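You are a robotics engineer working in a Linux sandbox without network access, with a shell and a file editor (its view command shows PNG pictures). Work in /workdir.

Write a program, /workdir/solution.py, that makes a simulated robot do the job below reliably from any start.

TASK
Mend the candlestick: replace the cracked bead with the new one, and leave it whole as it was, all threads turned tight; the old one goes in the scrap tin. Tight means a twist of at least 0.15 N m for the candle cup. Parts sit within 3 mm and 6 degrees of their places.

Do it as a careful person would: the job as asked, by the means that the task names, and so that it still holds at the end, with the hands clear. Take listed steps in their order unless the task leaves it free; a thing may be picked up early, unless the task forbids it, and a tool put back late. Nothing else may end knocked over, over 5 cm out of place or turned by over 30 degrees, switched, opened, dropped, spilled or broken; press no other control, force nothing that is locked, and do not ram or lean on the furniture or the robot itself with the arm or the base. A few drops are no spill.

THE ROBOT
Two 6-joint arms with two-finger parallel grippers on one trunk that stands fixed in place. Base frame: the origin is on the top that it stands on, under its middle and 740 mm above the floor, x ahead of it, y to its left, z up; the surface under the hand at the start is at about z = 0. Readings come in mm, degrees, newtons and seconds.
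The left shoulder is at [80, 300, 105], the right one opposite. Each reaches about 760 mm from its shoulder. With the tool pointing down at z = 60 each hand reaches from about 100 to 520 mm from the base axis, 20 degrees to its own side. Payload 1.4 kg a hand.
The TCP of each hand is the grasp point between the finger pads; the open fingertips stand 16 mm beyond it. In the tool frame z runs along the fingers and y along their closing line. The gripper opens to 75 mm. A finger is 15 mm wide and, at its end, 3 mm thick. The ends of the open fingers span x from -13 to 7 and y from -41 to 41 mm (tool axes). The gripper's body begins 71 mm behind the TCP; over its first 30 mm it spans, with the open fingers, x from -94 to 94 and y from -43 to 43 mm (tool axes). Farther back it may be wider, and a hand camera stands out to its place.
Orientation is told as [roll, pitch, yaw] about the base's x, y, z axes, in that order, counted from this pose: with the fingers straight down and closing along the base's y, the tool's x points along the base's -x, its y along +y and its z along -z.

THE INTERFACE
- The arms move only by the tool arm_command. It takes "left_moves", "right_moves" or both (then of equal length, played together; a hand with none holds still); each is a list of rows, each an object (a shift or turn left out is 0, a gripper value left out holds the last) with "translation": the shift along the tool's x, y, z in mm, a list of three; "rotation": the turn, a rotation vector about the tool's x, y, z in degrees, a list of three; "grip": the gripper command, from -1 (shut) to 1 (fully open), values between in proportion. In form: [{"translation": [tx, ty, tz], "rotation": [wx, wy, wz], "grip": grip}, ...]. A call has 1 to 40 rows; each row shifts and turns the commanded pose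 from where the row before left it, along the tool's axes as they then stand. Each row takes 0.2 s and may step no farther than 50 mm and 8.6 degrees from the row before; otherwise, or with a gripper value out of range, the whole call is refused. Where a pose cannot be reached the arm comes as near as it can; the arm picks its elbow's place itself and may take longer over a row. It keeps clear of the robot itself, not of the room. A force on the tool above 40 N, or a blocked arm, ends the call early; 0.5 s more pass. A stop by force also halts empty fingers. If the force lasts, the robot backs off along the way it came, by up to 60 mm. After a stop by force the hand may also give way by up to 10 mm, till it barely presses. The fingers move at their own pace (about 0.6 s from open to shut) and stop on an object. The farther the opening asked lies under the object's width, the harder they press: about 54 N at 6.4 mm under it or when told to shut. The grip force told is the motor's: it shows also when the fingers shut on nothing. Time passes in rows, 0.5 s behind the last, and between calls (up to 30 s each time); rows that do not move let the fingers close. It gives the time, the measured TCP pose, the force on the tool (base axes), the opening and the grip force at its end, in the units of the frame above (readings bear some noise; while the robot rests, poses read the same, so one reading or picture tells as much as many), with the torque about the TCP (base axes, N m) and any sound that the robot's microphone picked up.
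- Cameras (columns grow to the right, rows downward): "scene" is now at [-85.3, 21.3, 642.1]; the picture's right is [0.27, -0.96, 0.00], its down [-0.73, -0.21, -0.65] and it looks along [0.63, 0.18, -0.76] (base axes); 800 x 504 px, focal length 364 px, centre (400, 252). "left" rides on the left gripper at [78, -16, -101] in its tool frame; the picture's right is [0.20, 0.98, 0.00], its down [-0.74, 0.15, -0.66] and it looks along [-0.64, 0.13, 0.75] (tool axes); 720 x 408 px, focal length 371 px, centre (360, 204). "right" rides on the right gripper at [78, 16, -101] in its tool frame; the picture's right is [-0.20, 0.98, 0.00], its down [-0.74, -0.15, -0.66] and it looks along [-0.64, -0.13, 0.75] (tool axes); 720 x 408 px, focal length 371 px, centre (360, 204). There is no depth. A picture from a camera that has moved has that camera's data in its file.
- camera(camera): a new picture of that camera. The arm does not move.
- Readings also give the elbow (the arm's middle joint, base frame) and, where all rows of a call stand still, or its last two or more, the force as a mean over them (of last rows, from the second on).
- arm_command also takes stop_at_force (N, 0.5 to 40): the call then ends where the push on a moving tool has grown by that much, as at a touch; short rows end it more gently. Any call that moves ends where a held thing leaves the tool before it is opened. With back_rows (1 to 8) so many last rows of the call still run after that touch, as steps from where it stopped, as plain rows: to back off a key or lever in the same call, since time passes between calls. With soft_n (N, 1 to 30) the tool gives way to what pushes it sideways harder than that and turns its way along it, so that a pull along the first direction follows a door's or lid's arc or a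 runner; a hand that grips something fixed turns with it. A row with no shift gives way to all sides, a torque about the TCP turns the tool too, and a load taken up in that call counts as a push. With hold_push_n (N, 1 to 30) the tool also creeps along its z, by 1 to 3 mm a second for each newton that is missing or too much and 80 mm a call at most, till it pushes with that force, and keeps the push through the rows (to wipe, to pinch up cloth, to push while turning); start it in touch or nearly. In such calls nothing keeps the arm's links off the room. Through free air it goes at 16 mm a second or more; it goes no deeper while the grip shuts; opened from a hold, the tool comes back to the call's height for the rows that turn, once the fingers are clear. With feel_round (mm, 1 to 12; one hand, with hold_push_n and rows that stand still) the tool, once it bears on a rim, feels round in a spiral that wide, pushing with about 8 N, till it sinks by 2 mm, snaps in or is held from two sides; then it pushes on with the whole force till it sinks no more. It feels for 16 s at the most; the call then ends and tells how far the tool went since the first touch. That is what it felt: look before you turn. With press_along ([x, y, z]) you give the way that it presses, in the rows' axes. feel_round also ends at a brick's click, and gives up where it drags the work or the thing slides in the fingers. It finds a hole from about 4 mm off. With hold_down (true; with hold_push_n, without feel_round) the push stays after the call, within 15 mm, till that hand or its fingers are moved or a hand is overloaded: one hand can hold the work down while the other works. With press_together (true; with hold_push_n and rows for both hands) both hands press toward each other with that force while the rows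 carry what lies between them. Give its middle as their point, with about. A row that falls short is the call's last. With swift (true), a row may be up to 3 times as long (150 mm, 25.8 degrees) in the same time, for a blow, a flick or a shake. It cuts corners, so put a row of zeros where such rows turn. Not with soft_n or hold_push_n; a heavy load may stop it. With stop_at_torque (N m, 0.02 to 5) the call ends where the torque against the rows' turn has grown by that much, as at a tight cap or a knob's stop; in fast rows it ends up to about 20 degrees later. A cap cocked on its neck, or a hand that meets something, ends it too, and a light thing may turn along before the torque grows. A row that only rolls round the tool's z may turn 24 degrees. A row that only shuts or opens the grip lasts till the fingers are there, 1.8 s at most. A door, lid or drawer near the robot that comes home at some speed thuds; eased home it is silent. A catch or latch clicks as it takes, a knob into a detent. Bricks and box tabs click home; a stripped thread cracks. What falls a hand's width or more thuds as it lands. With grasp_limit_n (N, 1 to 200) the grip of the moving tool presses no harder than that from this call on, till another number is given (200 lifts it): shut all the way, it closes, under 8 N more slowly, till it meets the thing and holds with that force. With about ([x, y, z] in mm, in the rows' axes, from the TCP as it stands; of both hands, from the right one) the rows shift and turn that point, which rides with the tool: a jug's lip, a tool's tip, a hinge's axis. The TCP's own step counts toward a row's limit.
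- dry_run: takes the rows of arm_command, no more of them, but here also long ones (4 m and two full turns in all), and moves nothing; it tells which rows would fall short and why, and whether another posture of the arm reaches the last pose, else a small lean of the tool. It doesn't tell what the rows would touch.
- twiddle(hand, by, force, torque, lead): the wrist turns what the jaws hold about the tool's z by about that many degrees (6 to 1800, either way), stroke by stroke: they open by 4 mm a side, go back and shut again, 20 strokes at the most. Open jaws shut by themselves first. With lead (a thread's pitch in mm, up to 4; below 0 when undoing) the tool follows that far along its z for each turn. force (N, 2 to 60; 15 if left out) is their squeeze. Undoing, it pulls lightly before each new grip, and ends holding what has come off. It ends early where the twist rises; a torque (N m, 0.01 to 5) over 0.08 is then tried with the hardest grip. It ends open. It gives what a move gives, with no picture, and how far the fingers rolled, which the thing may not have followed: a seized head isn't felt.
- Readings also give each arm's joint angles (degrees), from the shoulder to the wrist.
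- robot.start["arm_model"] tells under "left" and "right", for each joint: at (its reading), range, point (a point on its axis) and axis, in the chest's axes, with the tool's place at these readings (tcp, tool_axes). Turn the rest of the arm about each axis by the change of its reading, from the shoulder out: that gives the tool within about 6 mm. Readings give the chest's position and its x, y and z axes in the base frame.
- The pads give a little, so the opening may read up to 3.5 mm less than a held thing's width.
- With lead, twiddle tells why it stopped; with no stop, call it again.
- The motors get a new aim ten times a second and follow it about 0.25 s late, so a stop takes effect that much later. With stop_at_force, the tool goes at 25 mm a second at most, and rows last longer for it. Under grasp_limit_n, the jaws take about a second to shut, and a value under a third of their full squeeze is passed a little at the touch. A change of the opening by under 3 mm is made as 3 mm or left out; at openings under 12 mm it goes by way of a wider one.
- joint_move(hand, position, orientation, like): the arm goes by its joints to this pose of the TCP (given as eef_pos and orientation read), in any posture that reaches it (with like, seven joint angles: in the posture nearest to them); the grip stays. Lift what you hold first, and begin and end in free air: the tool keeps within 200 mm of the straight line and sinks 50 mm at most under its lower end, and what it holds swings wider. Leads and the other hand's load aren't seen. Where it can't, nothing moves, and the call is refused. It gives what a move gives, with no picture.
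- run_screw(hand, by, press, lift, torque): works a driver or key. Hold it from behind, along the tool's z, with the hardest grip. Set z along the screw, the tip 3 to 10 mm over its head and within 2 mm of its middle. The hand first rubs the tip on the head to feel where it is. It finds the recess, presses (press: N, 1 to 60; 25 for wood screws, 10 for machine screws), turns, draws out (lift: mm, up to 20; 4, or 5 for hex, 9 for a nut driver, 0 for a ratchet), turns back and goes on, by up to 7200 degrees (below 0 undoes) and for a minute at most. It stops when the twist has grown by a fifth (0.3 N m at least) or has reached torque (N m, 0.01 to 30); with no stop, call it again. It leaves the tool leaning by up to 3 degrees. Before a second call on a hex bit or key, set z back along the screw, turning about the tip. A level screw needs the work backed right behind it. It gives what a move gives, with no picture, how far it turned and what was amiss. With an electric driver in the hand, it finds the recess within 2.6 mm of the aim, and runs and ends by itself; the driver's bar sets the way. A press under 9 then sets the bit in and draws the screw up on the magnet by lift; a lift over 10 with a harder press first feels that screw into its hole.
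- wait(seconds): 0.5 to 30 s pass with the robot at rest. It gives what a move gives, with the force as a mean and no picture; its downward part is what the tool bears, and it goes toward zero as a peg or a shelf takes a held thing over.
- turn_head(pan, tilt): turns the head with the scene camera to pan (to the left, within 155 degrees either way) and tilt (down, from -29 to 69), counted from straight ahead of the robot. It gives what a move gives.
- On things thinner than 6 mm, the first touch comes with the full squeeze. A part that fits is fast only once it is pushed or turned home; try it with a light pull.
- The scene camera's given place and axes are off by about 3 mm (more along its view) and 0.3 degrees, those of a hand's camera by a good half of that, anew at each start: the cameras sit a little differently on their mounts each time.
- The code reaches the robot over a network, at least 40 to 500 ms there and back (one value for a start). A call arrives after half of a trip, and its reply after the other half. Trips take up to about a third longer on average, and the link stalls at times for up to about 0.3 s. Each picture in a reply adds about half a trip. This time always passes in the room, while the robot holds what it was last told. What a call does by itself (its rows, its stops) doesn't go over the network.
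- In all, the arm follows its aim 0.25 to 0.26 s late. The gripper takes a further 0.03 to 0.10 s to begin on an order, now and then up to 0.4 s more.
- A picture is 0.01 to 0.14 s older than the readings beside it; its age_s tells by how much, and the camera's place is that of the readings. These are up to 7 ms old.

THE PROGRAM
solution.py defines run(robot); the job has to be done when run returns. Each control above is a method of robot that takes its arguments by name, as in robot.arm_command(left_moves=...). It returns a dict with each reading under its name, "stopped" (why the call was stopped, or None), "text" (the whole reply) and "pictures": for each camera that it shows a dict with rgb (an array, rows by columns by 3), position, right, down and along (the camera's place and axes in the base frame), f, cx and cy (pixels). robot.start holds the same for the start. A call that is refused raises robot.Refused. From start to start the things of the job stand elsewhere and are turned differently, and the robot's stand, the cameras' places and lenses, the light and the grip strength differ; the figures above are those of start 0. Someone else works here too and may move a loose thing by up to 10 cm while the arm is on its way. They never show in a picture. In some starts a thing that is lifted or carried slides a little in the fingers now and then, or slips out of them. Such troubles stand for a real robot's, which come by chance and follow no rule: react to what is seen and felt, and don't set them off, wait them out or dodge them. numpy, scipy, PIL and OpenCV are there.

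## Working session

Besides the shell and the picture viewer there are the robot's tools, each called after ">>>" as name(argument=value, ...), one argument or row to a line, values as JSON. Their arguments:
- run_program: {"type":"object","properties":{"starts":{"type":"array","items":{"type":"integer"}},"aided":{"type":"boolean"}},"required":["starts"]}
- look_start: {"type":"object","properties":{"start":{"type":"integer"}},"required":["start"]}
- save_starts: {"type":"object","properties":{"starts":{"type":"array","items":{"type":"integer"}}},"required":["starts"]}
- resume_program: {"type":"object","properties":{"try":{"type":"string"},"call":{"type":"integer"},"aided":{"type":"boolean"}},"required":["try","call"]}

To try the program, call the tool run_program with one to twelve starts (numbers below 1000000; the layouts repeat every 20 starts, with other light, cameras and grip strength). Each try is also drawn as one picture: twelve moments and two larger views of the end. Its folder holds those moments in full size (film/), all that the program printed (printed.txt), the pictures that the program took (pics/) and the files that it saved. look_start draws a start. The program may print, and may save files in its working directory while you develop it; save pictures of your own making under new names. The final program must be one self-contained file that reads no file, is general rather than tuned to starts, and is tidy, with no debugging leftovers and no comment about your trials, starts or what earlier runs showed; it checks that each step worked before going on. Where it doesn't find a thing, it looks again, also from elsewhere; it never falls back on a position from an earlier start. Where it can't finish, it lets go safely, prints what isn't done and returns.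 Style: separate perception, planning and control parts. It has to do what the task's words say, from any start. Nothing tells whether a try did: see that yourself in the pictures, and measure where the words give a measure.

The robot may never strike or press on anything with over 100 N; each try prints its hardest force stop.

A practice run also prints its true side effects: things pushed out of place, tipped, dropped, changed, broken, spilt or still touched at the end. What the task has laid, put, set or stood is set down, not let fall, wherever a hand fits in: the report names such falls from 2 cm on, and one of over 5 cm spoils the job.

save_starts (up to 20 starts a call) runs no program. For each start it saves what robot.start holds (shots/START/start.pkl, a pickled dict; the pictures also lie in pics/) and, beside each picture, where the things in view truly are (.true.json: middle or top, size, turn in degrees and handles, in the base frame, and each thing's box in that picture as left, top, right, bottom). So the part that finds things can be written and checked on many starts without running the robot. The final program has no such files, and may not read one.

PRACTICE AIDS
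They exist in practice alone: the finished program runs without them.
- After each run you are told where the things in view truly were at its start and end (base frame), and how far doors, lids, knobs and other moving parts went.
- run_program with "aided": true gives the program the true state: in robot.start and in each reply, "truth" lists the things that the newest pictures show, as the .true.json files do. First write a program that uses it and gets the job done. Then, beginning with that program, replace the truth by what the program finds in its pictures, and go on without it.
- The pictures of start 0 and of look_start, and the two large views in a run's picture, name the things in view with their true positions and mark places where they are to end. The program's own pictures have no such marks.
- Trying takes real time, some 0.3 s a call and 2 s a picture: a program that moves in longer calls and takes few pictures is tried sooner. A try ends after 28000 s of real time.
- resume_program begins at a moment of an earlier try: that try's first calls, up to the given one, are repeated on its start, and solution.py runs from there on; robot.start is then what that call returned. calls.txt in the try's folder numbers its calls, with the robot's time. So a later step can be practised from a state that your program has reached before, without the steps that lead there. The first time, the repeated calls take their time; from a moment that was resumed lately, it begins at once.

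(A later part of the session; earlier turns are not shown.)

>>> run_program(
  starts=[5140,5141,5142,5143,5145,5146,5147,5148,5149,5155,5158,5159],
)

```text
start 5140: the program ran to its end; ended at 1191 s after 592 calls; force stops 0; side effects: none; picture: runs/064_start5140/film.png
truly, at the start (base frame, mm): candlestick foot middle [310.0, 150.0, 85.0], turned -117.0 degrees; new bead middle [328.0, 350.0, 22.0], turned -95.0 degrees; silver collar middle [310.0, 150.0, 70.0], turned -117.0 degrees; silver baluster middle [310.0, 150.0, 96.0], turned -117.0 degrees; silver collar middle [310.0, 150.0, 122.0], turned -117.0 degrees; drip pan middle [310.0, 150.0, 155.0], turned -117.0 degrees; candle cup middle [310.0, 150.0, 180.0], turned -117.0 degrees; cracked bead middle [310.0, 150.0, 50.0], turned -117.0 degrees; stick tin top [304.0, -136.0, 4.0], turned -80.0 degrees; black bead pad middle [328.0, 350.0, 4.0], turned -95.0 degrees; scrap tin middle [304.0, -136.0, 14.0], turned -80.0 degrees; candlestick leaflet middle [611.0, 62.0, 133.0], turned -85.0 degrees
truly, at the end (base frame, mm): candlestick foot middle [310.0, 151.0, 85.0], turned -115.0 degrees; new bead middle [310.0, 151.0, 50.0], turned -151.0 degrees; silver collar middle [310.0, 151.0, 70.0], turned -117.0 degrees; silver baluster middle [310.0, 150.0, 96.0], turned -118.0 degrees; silver collar middle [310.0, 150.0, 122.0], turned -115.0 degrees; jasper bead middle [310.0, 150.0, 138.0], turned -116.0 degrees; drip pan middle [310.0, 150.0, 155.0], turned -132.0 degrees; candle cup middle [310.0, 151.0, 180.0], turned -168.0 degrees; cracked bead middle [303.0, -139.0, 21.0], turned -129.0 degrees; stick tin top [304.0, -136.0, 4.0], turned -80.0 degrees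; black bead pad middle [328.0, 350.0, 4.0], turned -95.0 degrees; scrap tin middle [304.0, -136.0, 14.0], turned -80.0 degrees
The candlestick is mended, its cup turned to a reading of 0.30 N m, and the cracked bead is in the scrap tin.

start 5141: the program ran to its end; ended at 1347 s after 632 calls; force stops 0; side effects: none; picture: runs/064_start5141/film.png
truly, at the start (base frame, mm): candlestick foot middle [226.0, -52.0, 85.0], turned -103.0 degrees; new bead middle [277.0, 211.0, 22.0], turned -92.0 degrees; silver collar middle [226.0, -52.0, 70.0], turned -103.0 degrees; silver baluster middle [226.0, -52.0, 96.0], turned -103.0 degrees; silver collar middle [226.0, -52.0, 122.0], turned -103.0 degrees; drip pan middle [226.0, -52.0, 155.0], turned -103.0 degrees; candle cup middle [226.0, -52.0, 180.0], turned -103.0 degrees; cracked bead middle [226.0, -52.0, 50.0], turned -103.0 degrees; stick tin top [285.0, -207.0, 4.0], turned -70.0 degrees; scrap tin middle [285.0, -207.0, 14.0], turned -70.0 degrees; black bead pad middle [277.0, 211.0, 4.0], turned -92.0 degrees; candlestick leaflet middle [518.0, -7.0, 133.0], turned -80.0 degrees
truly, at the end (base frame, mm): candlestick foot middle [225.0, -51.0, 85.0], turned -101.0 degrees; new bead middle [225.0, -51.0, 50.0], turned -177.0 degrees; silver collar middle [225.0, -51.0, 70.0], turned -103.0 degrees; silver baluster middle [224.0, -51.0, 96.0], turned -105.0 degrees; silver collar middle [225.0, -51.0, 122.0], turned -103.0 degrees; jasper bead middle [224.0, -51.0, 138.0], turned -103.0 degrees; drip pan middle [225.0, -51.0, 155.0], turned -103.0 degrees; candle cup middle [225.0, -51.0, 180.0], turned -136.0 degrees; cracked bead middle [277.0, -205.0, 18.0], turned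 147.0 degrees; stick tin top [285.0, -207.0, 4.0], turned -70.0 degrees; black bead pad middle [277.0, 211.0, 4.0], turned -92.0 degrees; scrap tin middle [285.0, -207.0, 14.0], turned -70.0 degrees
The candlestick is mended, its cup turned to a reading of 0.31 N m, and the cracked bead is in the scrap tin.

start 5142: the program ran to its end; ended at 1348 s after 647 calls; force stops 0; side effects: none; picture: runs/064_start5142/film.png
truly, at the start (base frame, mm): candlestick foot middle [193.0, 152.0, 85.0], turned -61.0 degrees; new bead middle [256.0, 341.0, 22.0], turned -85.0 degrees; silver collar middle [193.0, 152.0, 70.0], turned -61.0 degrees; silver baluster middle [193.0, 152.0, 96.0], turned -61.0 degrees; silver collar middle [193.0, 152.0, 122.0], turned -61.0 degrees; drip pan middle [193.0, 152.0, 155.0], turned -61.0 degrees; candle cup middle [193.0, 152.0, 180.0], turned -61.0 degrees; cracked bead middle [193.0, 152.0, 50.0], turned -61.0 degrees; stick tin top [332.0, -65.0, 4.0], turned -66.0 degrees; black bead pad middle [256.0, 341.0, 4.0], turned -85.0 degrees; candlestick leaflet middle [553.0, 174.0, 133.0], turned -98.0 degrees; scrap tin middle [332.0, -65.0, 14.0], turned -66.0 degrees
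truly, at the end (base frame, mm): candlestick foot middle [189.0, 154.0, 85.0], turned -59.0 degrees; new bead middle [189.0, 154.0, 50.0], turned 108.0 degrees; silver collar middle [189.0, 154.0, 70.0], turned -58.0 degrees; silver baluster middle [189.0, 154.0, 96.0], turned -46.0 degrees; silver collar middle [189.0, 154.0, 122.0], turned -65.0 degrees; jasper bead middle [190.0, 154.0, 138.0], turned -77.0 degrees; drip pan middle [189.0, 154.0, 155.0], turned -47.0 degrees; candle cup middle [189.0, 154.0, 180.0], turned -119.0 degrees; cracked bead middle [318.0, -69.0, 18.0], turned -95.0 degrees; stick tin top [332.0, -65.0, 4.0], turned -66.0 degrees; black bead pad middle [256.0, 341.0, 4.0], turned -85.0 degrees; candlestick leaflet middle [553.0, 174.0, 133.0], turned -98.0 degrees
The candlestick is mended, its cup turned to a reading of 0.32 N m, and the cracked bead is in the scrap tin.

start 5143: the program ran to its end; ended at 1756 s after 706 calls; force stops 0; side effects: none; picture: runs/064_start5143/film.png
truly, at the start (base frame, mm): candlestick foot middle [127.0, 107.0, 85.0], turned -104.0 degrees; silver collar middle [127.0, 107.0, 70.0], turned -104.0 degrees; silver baluster middle [127.0, 107.0, 96.0], turned -104.0 degrees; silver collar middle [127.0, 107.0, 122.0], turned -104.0 degrees; drip pan middle [127.0, 107.0, 155.0], turned -104.0 degrees; candle cup middle [127.0, 107.0, 180.0], turned -104.0 degrees; cracked bead middle [127.0, 107.0, 50.0], turned -104.0 degrees; stick tin top [204.0, -48.0, 4.0], turned -117.0 degrees; candlestick leaflet middle [470.0, 174.0, 133.0], turned -104.0 degrees; black bead pad middle [199.0, 367.0, 4.0], turned -92.0 degrees; scrap tin middle [204.0, -48.0, 14.0], turned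 -117.0 degrees
truly, at the end (base frame, mm): candlestick foot middle [127.0, 102.0, 85.0], turned -104.0 degrees; new bead middle [127.0, 102.0, 50.0], turned 122.0 degrees; silver collar middle [128.0, 102.0, 70.0], turned -178.0 degrees; silver baluster middle [127.0, 102.0, 96.0], turned -179.0 degrees; silver collar middle [127.0, 102.0, 122.0], turned -149.0 degrees; jasper bead middle [127.0, 102.0, 138.0], turned -149.0 degrees; drip pan middle [127.0, 102.0, 155.0], turned -135.0 degrees; candle cup middle [127.0, 102.0, 180.0], turned -104.0 degrees; cracked bead middle [200.0, -51.0, 21.0], turned -137.0 degrees; stick tin top [204.0, -48.0, 4.0], turned -117.0 degrees; black bead pad middle [199.0, 367.0, 4.0], turned -92.0 degrees; candlestick leaflet middle [470.0, 174.0, 133.0], turned -104.0 degrees
Trouble: stopped in row 20 (right hand): the held thing left the tool; the commanded pose is now the measured one.
The candlestick is mended, its cup turned to a reading of 0.32 N m, and the cracked bead is in the scrap tin.

start 5145: the program ran to its end; ended at 1204 s after 598 calls; force stops 0; side effects: none; picture: runs/064_start5145/film.png
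truly, at the start (base frame, mm): candlestick foot middle [313.0, 192.0, 85.0], turned -106.0 degrees; new bead middle [313.0, 305.0, 22.0], turned -107.0 degrees; silver collar middle [313.0, 192.0, 70.0], turned -106.0 degrees; silver baluster middle [313.0, 192.0, 96.0], turned -106.0 degrees; silver collar middle [313.0, 192.0, 122.0], turned -106.0 degrees; drip pan middle [313.0, 192.0, 155.0], turned -106.0 degrees; candle cup middle [313.0, 192.0, 180.0], turned -106.0 degrees; cracked bead middle [313.0, 192.0, 50.0], turned -106.0 degrees; stick tin top [259.0, -103.0, 4.0], turned -100.0 degrees; black bead pad middle [313.0, 305.0, 4.0], turned -107.0 degrees; candlestick leaflet middle [540.0, 163.0, 133.0], turned -82.0 degrees; scrap tin middle [259.0, -103.0, 14.0], turned -100.0 degrees
truly, at the end (base frame, mm): candlestick foot middle [317.0, 188.0, 85.0], turned -104.0 degrees; new bead middle [317.0, 189.0, 50.0], turned -114.0 degrees; silver collar middle [318.0, 188.0, 70.0], turned -100.0 degrees; silver baluster middle [318.0, 188.0, 96.0], turned -111.0 degrees; silver collar middle [318.0, 188.0, 122.0], turned -89.0 degrees; jasper bead middle [318.0, 188.0, 138.0], turned -100.0 degrees; drip pan middle [318.0, 188.0, 155.0], turned -103.0 degrees; candle cup middle [317.0, 188.0, 180.0], turned -179.0 degrees; cracked bead middle [253.0, -107.0, 18.0], turned -121.0 degrees; stick tin top [259.0, -103.0, 4.0], turned -100.0 degrees; black bead pad middle [313.0, 305.0, 4.0], turned -107.0 degrees; scrap tin middle [259.0, -103.0, 14.0], turned -100.0 degrees; candlestick leaflet middle [540.0, 163.0, 133.0], turned -82.0 degrees
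The candlestick is mended, its cup turned to a reading of 0.34 N m, and the cracked bead is in the scrap tin.

start 5146: the program ran to its end; ended at 1255 s after 619 calls; force stops 0; side effects: none; picture: runs/064_start5146/film.png
truly, at the start (base frame, mm): candlestick foot middle [342.0, 126.0, 85.0], turned -111.0 degrees; new bead middle [332.0, 270.0, 22.0], turned -97.0 degrees; silver collar middle [342.0, 126.0, 70.0], turned -111.0 degrees; silver baluster middle [342.0, 126.0, 96.0], turned -111.0 degrees; silver collar middle [342.0, 126.0, 122.0], turned -111.0 degrees; drip pan middle [342.0, 126.0, 155.0], turned -111.0 degrees; candle cup middle [342.0, 126.0, 180.0], turned -111.0 degrees; cracked bead middle [342.0, 126.0, 50.0], turned -111.0 degrees; stick tin top [330.0, -94.0, 4.0], turned -66.0 degrees; black bead pad middle [332.0, 270.0, 4.0], turned -97.0 degrees; scrap tin middle [330.0, -94.0, 14.0], turned -66.0 degrees; candlestick leaflet middle [579.0, 89.0, 133.0], turned -102.0 degrees
truly, at the end (base frame, mm): candlestick foot middle [344.0, 127.0, 85.0], turned -107.0 degrees; new bead middle [344.0, 127.0, 50.0], turned -89.0 degrees; silver collar middle [344.0, 127.0, 70.0], turned -106.0 degrees; silver baluster middle [344.0, 127.0, 96.0], turned -108.0 degrees; silver collar middle [344.0, 128.0, 122.0], turned -166.0 degrees; jasper bead middle [344.0, 128.0, 138.0], turned -33.0 degrees; drip pan middle [344.0, 128.0, 155.0], turned -108.0 degrees; candle cup middle [344.0, 127.0, 180.0], turned -159.0 degrees; cracked bead middle [319.0, -97.0, 18.0], turned -128.0 degrees; stick tin top [330.0, -94.0, 4.0], turned -66.0 degrees; black bead pad middle [332.0, 270.0, 4.0], turned -97.0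 degrees; scrap tin middle [330.0, -94.0, 14.0], turned -66.0 degrees
Trouble: the upper collar is not under the hand.
The candlestick is mended, its cup turned to a reading of 0.32 N m, and the cracked bead is in the scrap tin.

start 5147: the program ran to its end; ended at 1345 s after 661 calls; force stops 0; side effects: none; picture: runs/064_start5147/film.png
truly, at the start (base frame, mm): candlestick foot middle [318.0, 116.0, 85.0], turned -124.0 degrees; new bead middle [332.0, 298.0, 22.0], turned -101.0 degrees; silver collar middle [318.0, 116.0, 70.0], turned -124.0 degrees; silver baluster middle [318.0, 116.0, 96.0], turned -124.0 degrees; silver collar middle [318.0, 116.0, 122.0], turned -124.0 degrees; drip pan middle [318.0, 116.0, 155.0], turned -124.0 degrees; candle cup middle [318.0, 116.0, 180.0], turned -124.0 degrees; cracked bead middle [318.0, 116.0, 50.0], turned -124.0 degrees; stick tin top [263.0, -79.0, 4.0], turned -75.0 degrees; black bead pad middle [332.0, 298.0, 4.0], turned -101.0 degrees; candlestick leaflet middle [562.0, 90.0, 133.0], turned -86.0 degrees; scrap tin middle [263.0, -79.0, 14.0], turned -75.0 degrees
truly, at the end (base frame, mm): candlestick foot middle [319.0, 119.0, 85.0], turned -119.0 degrees; new bead middle [320.0, 119.0, 50.0], turned -179.0 degrees; silver collar middle [320.0, 119.0, 70.0], turned -122.0 degrees; silver baluster middle [320.0, 119.0, 96.0], turned -119.0 degrees; silver collar middle [320.0, 119.0, 122.0], turned -119.0 degrees; jasper bead middle [320.0, 119.0, 138.0], turned -120.0 degrees; drip pan middle [319.0, 119.0, 155.0], turned -141.0 degrees; candle cup middle [319.0, 119.0, 180.0], turned -169.0 degrees; cracked bead middle [258.0, -78.0, 21.0], turned -113.0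 degrees; stick tin top [263.0, -79.0, 4.0], turned -75.0 degrees; black bead pad middle [332.0, 298.0, 4.0], turned -101.0 degrees; scrap tin middle [263.0, -79.0, 14.0], turned -75.0 degrees
Trouble: the candle cup is not where it was.
The candlestick is mended, its cup turned to a reading of 0.30 N m, and the cracked bead is in the scrap tin.

start 5148: the program ran to its end; ended at 1279 s after 649 calls; force stops 0; side effects: none; picture: runs/064_start5148/film.png
truly, at the start (base frame, mm): candlestick foot middle [206.0, 147.0, 85.0], turned -117.0 degrees; new bead middle [332.0, 226.0, 22.0], turned -84.0 degrees; silver collar middle [206.0, 147.0, 70.0], turned -117.0 degrees; silver baluster middle [206.0, 147.0, 96.0], turned -117.0 degrees; silver collar middle [206.0, 147.0, 122.0], turned -117.0 degrees; drip pan middle [206.0, 147.0, 155.0], turned -117.0 degrees; candle cup middle [206.0, 147.0, 180.0], turned -117.0 degrees; cracked bead middle [206.0, 147.0, 50.0], turned -117.0 degrees; stick tin top [313.0, -186.0, 4.0], turned -104.0 degrees; black bead pad middle [332.0, 226.0, 4.0], turned -84.0 degrees; scrap tin middle [313.0, -186.0, 14.0], turned -104.0 degrees; candlestick leaflet middle [603.0, 23.0, 133.0], turned -89.0 degrees
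truly, at the end (base frame, mm): candlestick foot middle [204.0, 148.0, 85.0], turned -116.0 degrees; new bead middle [204.0, 148.0, 50.0], turned -40.0 degrees; silver collar middle [204.0, 148.0, 70.0], turned -119.0 degrees; silver baluster middle [204.0, 148.0, 96.0], turned -120.0 degrees; silver collar middle [204.0, 147.0, 122.0], turned -122.0 degrees; jasper bead middle [204.0, 147.0, 138.0], turned -136.0 degrees; drip pan middle [204.0, 147.0, 155.0], turned -134.0 degrees; candle cup middle [204.0, 148.0, 180.0], turned -86.0 degrees; cracked bead middle [300.0, -187.0, 18.0], turned -164.0 degrees; stick tin top [313.0, -185.0, 4.0], turned -104.0 degrees; black bead pad middle [332.0, 226.0, 4.0], turned -84.0 degrees; scrap tin middle [313.0, -185.0, 14.0], turned -104.0 degrees
Trouble: the candle cup is not where it was.
The candlestick is mended, its cup turned to a reading of 0.32 N m, and the cracked bead is in the scrap tin.

start 5149: the program ran to its end; ended at 1481 s after 715 calls; force stops 0; side effects: none; picture: runs/064_start5149/film.png
truly, at the start (base frame, mm): candlestick foot middle [168.0, 94.0, 85.0], turned -119.0 degrees; new bead middle [294.0, 138.0, 22.0], turned -79.0 degrees; silver collar middle [168.0, 94.0, 70.0], turned -119.0 degrees; silver baluster middle [168.0, 94.0, 96.0], turned -119.0 degrees; silver collar middle [168.0, 94.0, 122.0], turned -119.0 degrees; drip pan middle [168.0, 94.0, 155.0], turned -119.0 degrees; candle cup middle [168.0, 94.0, 180.0], turned -119.0 degrees; cracked bead middle [168.0, 94.0, 50.0], turned -119.0 degrees; stick tin top [332.0, -237.0, 4.0], turned -96.0 degrees; scrap tin middle [332.0, -237.0, 14.0], turned -96.0 degrees; black bead pad middle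 [294.0, 138.0, 4.0], turned -79.0 degrees; candlestick leaflet middle [564.0, -68.0, 133.0], turned -75.0 degrees
truly, at the end (base frame, mm): candlestick foot middle [169.0, 90.0, 85.0], turned -120.0 degrees; new bead middle [169.0, 90.0, 50.0], turned -107.0 degrees; silver collar middle [170.0, 90.0, 70.0], turned -122.0 degrees; silver baluster middle [170.0, 90.0, 96.0], turned -134.0 degrees; silver collar middle [170.0, 90.0, 122.0], turned -120.0 degrees; jasper bead middle [170.0, 90.0, 138.0], turned -121.0 degrees; drip pan middle [170.0, 89.0, 155.0], turned -72.0 degrees; candle cup middle [169.0, 90.0, 180.0], turned -124.0 degrees; cracked bead middle [326.0, -234.0, 21.0], turned 175.0 degrees; stick tin top [332.0, -237.0, 4.0], turned -96.0 degrees; scrap tin middle [332.0, -237.0, 14.0], turned -96.0 degrees; black bead pad middle [294.0, 138.0, 4.0], turned -79.0 degrees
Trouble: the drip pan is not where it was.
The candlestick is mended, its cup turned to a reading of 0.28 N m, and the cracked bead is in the scrap tin.

start 5155: the program ran to its end; ended at 1177 s after 649 calls; force stops 0; side effects: none; picture: runs/064_start5155/film.png
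truly, at the start (base frame, mm): candlestick foot middle [179.0, 0.0, 85.0], turned -147.0 degrees; new bead middle [299.0, 230.0, 22.0], turned -93.0 degrees; silver collar middle [179.0, 0.0, 70.0], turned -147.0 degrees; silver baluster middle [179.0, 0.0, 96.0], turned -147.0 degrees; silver collar middle [179.0, 0.0, 122.0], turned -147.0 degrees; drip pan middle [179.0, 0.0, 155.0], turned -147.0 degrees; candle cup middle [179.0, 0.0, 180.0], turned -147.0 degrees; cracked bead middle [179.0, 0.0, 50.0], turned -147.0 degrees; stick tin top [313.0, -180.0, 4.0], turned -76.0 degrees; black bead pad middle [299.0, 230.0, 4.0], turned -93.0 degrees; scrap tin middle [313.0, -180.0, 14.0], turned -76.0 degrees; candlestick leaflet middle [597.0, 31.0, 133.0], turned -99.0 degrees
truly, at the end (base frame, mm): candlestick foot middle [178.0, 1.0, 85.0], turned -143.0 degrees; new bead middle [178.0, 1.0, 50.0], turned 172.0 degrees; silver collar middle [178.0, 1.0, 70.0], turned -141.0 degrees; silver baluster middle [178.0, 1.0, 96.0], turned 172.0 degrees; silver collar middle [178.0, 1.0, 122.0], turned -128.0 degrees; jasper bead middle [178.0, 1.0, 138.0], turned -142.0 degrees; drip pan middle [178.0, 1.0, 155.0], turned -128.0 degrees; candle cup middle [178.0, 1.0, 180.0], turned -137.0 degrees; cracked bead middle [300.0, -178.0, 18.0], turned 136.0 degrees; stick tin top [313.0, -180.0, 4.0], turned -76.0 degrees; black bead pad middle [299.0, 230.0, 4.0], turned -93.0 degrees; scrap tin middle [313.0, -180.0, 14.0], turned -76.0 degrees
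The candlestick is mended, its cup turned to a reading of 0.30 N m, and the cracked bead is in the scrap tin.

start 5158: the program ran to its end; ended at 1451 s after 677 calls; force stops 0; side effects: none; picture: runs/064_start5158/film.png
truly, at the start (base frame, mm): candlestick foot middle [390.0, 93.0, 85.0], turned -88.0 degrees; new bead middle [296.0, 288.0, 22.0], turned -82.0 degrees; silver collar middle [390.0, 93.0, 70.0], turned -88.0 degrees; silver baluster middle [390.0, 93.0, 96.0], turned -88.0 degrees; silver collar middle [390.0, 93.0, 122.0], turned -88.0 degrees; drip pan middle [390.0, 93.0, 155.0], turned -88.0 degrees; candle cup middle [390.0, 93.0, 180.0], turned -88.0 degrees; cracked bead middle [390.0, 93.0, 50.0], turned -88.0 degrees; stick tin top [313.0, -137.0, 4.0], turned -94.0 degrees; black bead pad middle [296.0, 288.0, 4.0], turned -82.0 degrees; scrap tin middle [313.0, -137.0, 14.0], turned -94.0 degrees; candlestick leaflet middle [597.0, 101.0, 133.0], turned -99.0 degrees
truly, at the end (base frame, mm): candlestick foot middle [391.0, 93.0, 85.0], turned -89.0 degrees; new bead middle [391.0, 94.0, 50.0], turned -158.0 degrees; silver collar middle [391.0, 93.0, 70.0], turned -129.0 degrees; silver baluster middle [391.0, 93.0, 96.0], turned -86.0 degrees; silver collar middle [391.0, 93.0, 122.0], turned -75.0 degrees; jasper bead middle [391.0, 93.0, 138.0], turned -89.0 degrees; drip pan middle [391.0, 93.0, 155.0], turned -58.0 degrees; candle cup middle [391.0, 93.0, 180.0], turned -137.0 degrees; cracked bead middle [306.0, -142.0, 18.0], turned -93.0 degrees; stick tin top [313.0, -137.0, 4.0], turned -94.0 degrees; black bead pad middle [296.0, 288.0, 4.0], turned -82.0 degrees; scrap tin middle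 [313.0, -137.0, 14.0], turned -94.0 degrees
Trouble: stopped in row 1 (left hand): the held thing left the tool; the commanded pose is now the measured one.
Trouble: stopped in row 23 (left hand): the held thing left the tool; the commanded pose is now the measured one.
Trouble: the jaws missed the lower collar.
Trouble: the lower collar is not where it was.
The candlestick is mended, its cup turned to a reading of 0.39 N m, and the cracked bead is in the scrap tin.

start 5159: the program ran to its end; ended at 1244 s after 595 calls; force stops 0; side effects: none; picture: runs/064_start5159/film.png
truly, at the start (base frame, mm): candlestick foot middle [322.0, 50.0, 85.0], turned -84.0 degrees; new bead middle [232.0, 313.0, 22.0], turned -91.0 degrees; silver collar middle [322.0, 50.0, 70.0], turned -84.0 degrees; silver baluster middle [322.0, 50.0, 96.0], turned -84.0 degrees; silver collar middle [322.0, 50.0, 122.0], turned -84.0 degrees; drip pan middle [322.0, 50.0, 155.0], turned -84.0 degrees; candle cup middle [322.0, 50.0, 180.0], turned -84.0 degrees; cracked bead middle [322.0, 50.0, 50.0], turned -84.0 degrees; stick tin top [197.0, -137.0, 4.0], turned -116.0 degrees; black bead pad middle [232.0, 313.0, 4.0], turned -91.0 degrees; candlestick leaflet middle [511.0, 117.0, 133.0], turned -88.0 degrees; scrap tin middle [197.0, -137.0, 14.0], turned -116.0 degrees
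truly, at the end (base frame, mm): candlestick foot middle [320.0, 51.0, 85.0], turned -83.0 degrees; new bead middle [319.0, 51.0, 50.0], turned -127.0 degrees; silver collar middle [320.0, 51.0, 70.0], turned -86.0 degrees; silver baluster middle [320.0, 50.0, 96.0], turned -100.0 degrees; silver collar middle [320.0, 51.0, 122.0], turned -71.0 degrees; jasper bead middle [320.0, 51.0, 138.0], turned -87.0 degrees; drip pan middle [320.0, 51.0, 155.0], turned -70.0 degrees; candle cup middle [320.0, 51.0, 180.0], turned -143.0 degrees; cracked bead middle [195.0, -137.0, 21.0], turned -82.0 degrees; stick tin top [198.0, -137.0, 4.0], turned -116.0 degrees; black bead pad middle [232.0, 313.0, 4.0], turned -91.0 degrees; scrap tin middle [198.0, -137.0, 14.0], turned -116.0 degrees; candlestick leaflet middle [511.0, 117.0, 133.0], turned -88.0 degrees
The candlestick is mended, its cup turned to a reading of 0.30 N m, and the cracked bead is in the scrap tin.
```

View /workdir/runs/064_start5158/film.png

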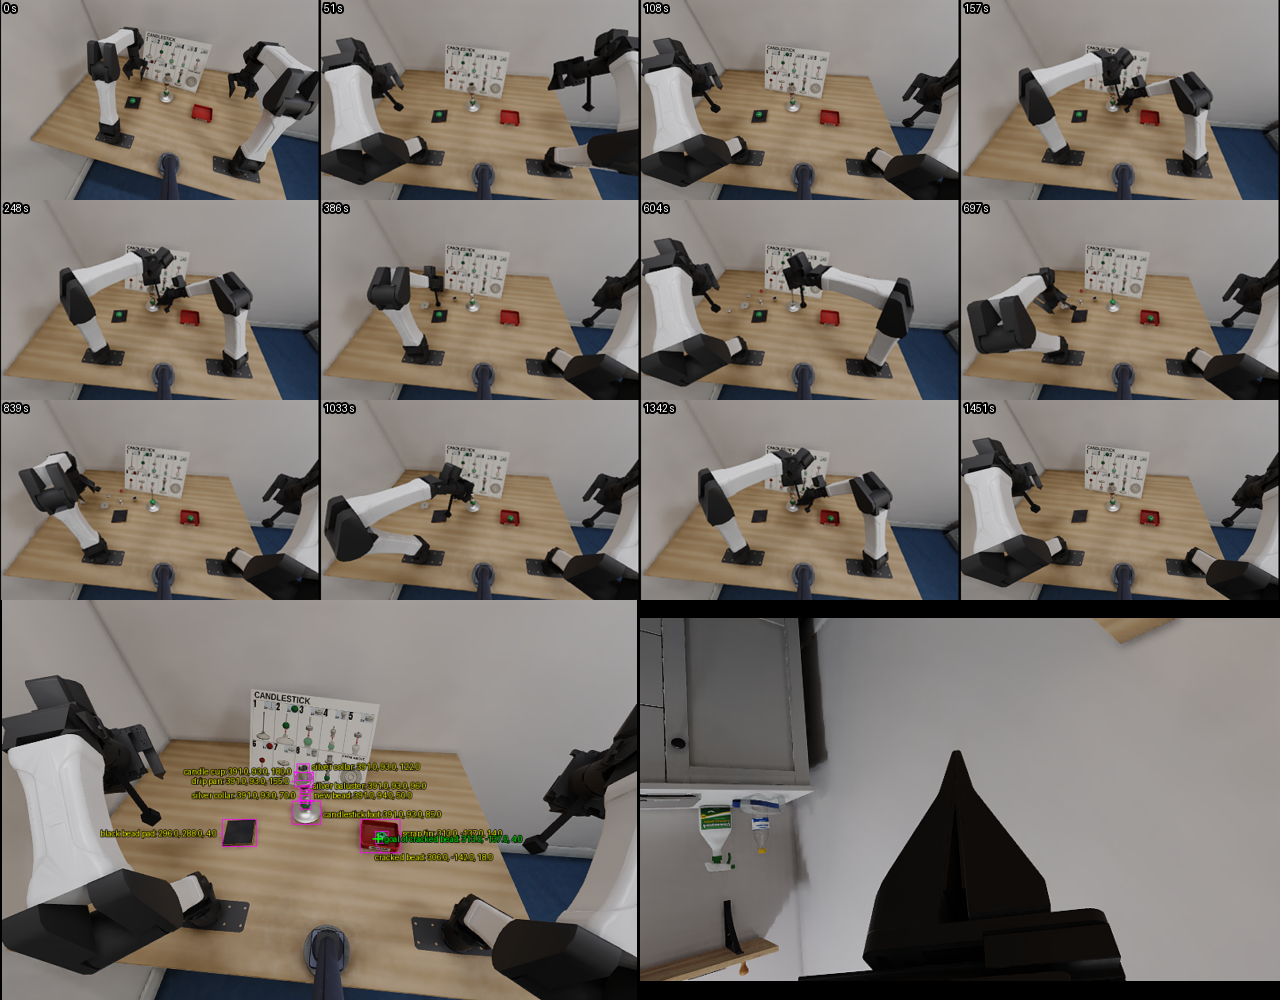

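```bash
cd /workdir; cmp solution.py runs/064_start5159/solution.py && echo same; cat runs/063*/printed.txt runs/064*/printed.txt | sed 's/in row [0-9]* ([a-z]* hand)//' | sort | uniq -c | cut -c1-130
```

```text
same
      1 The candlestick is mended, its cup turned to a reading of 0.28 N m, and the cracked bead is in the scrap tin.
      7 The candlestick is mended, its cup turned to a reading of 0.30 N m, and the cracked bead is in the scrap tin.
      3 The candlestick is mended, its cup turned to a reading of 0.31 N m, and the cracked bead is in the scrap tin.
      7 The candlestick is mended, its cup turned to a reading of 0.32 N m, and the cracked bead is in the scrap tin.
      2 The candlestick is mended, its cup turned to a reading of 0.33 N m, and the cracked bead is in the scrap tin.
      3 The candlestick is mended, its cup turned to a reading of 0.34 N m, and the cracked bead is in the scrap tin.
      1 The candlestick is mended, its cup turned to a reading of 0.39 N m, and the cracked bead is in the scrap tin.
      4 Trouble: stopped : the held thing left the tool; the commanded pose is now the measured one.
      1 Trouble: the candle cup did not find the rod.
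      2 Trouble: the candle cup is not where it was.
      1 Trouble: the drip pan is not where it was.
      1 Trouble: the jaws missed the lower collar.
      1 Trouble: the lower collar did not find the rod.
      1 Trouble: the lower collar is not under the hand.
      1 Trouble: the lower collar is not where it was.
      1 Trouble: the red bead is not under the hand.
      1 Trouble: the upper collar is not under the hand.
```

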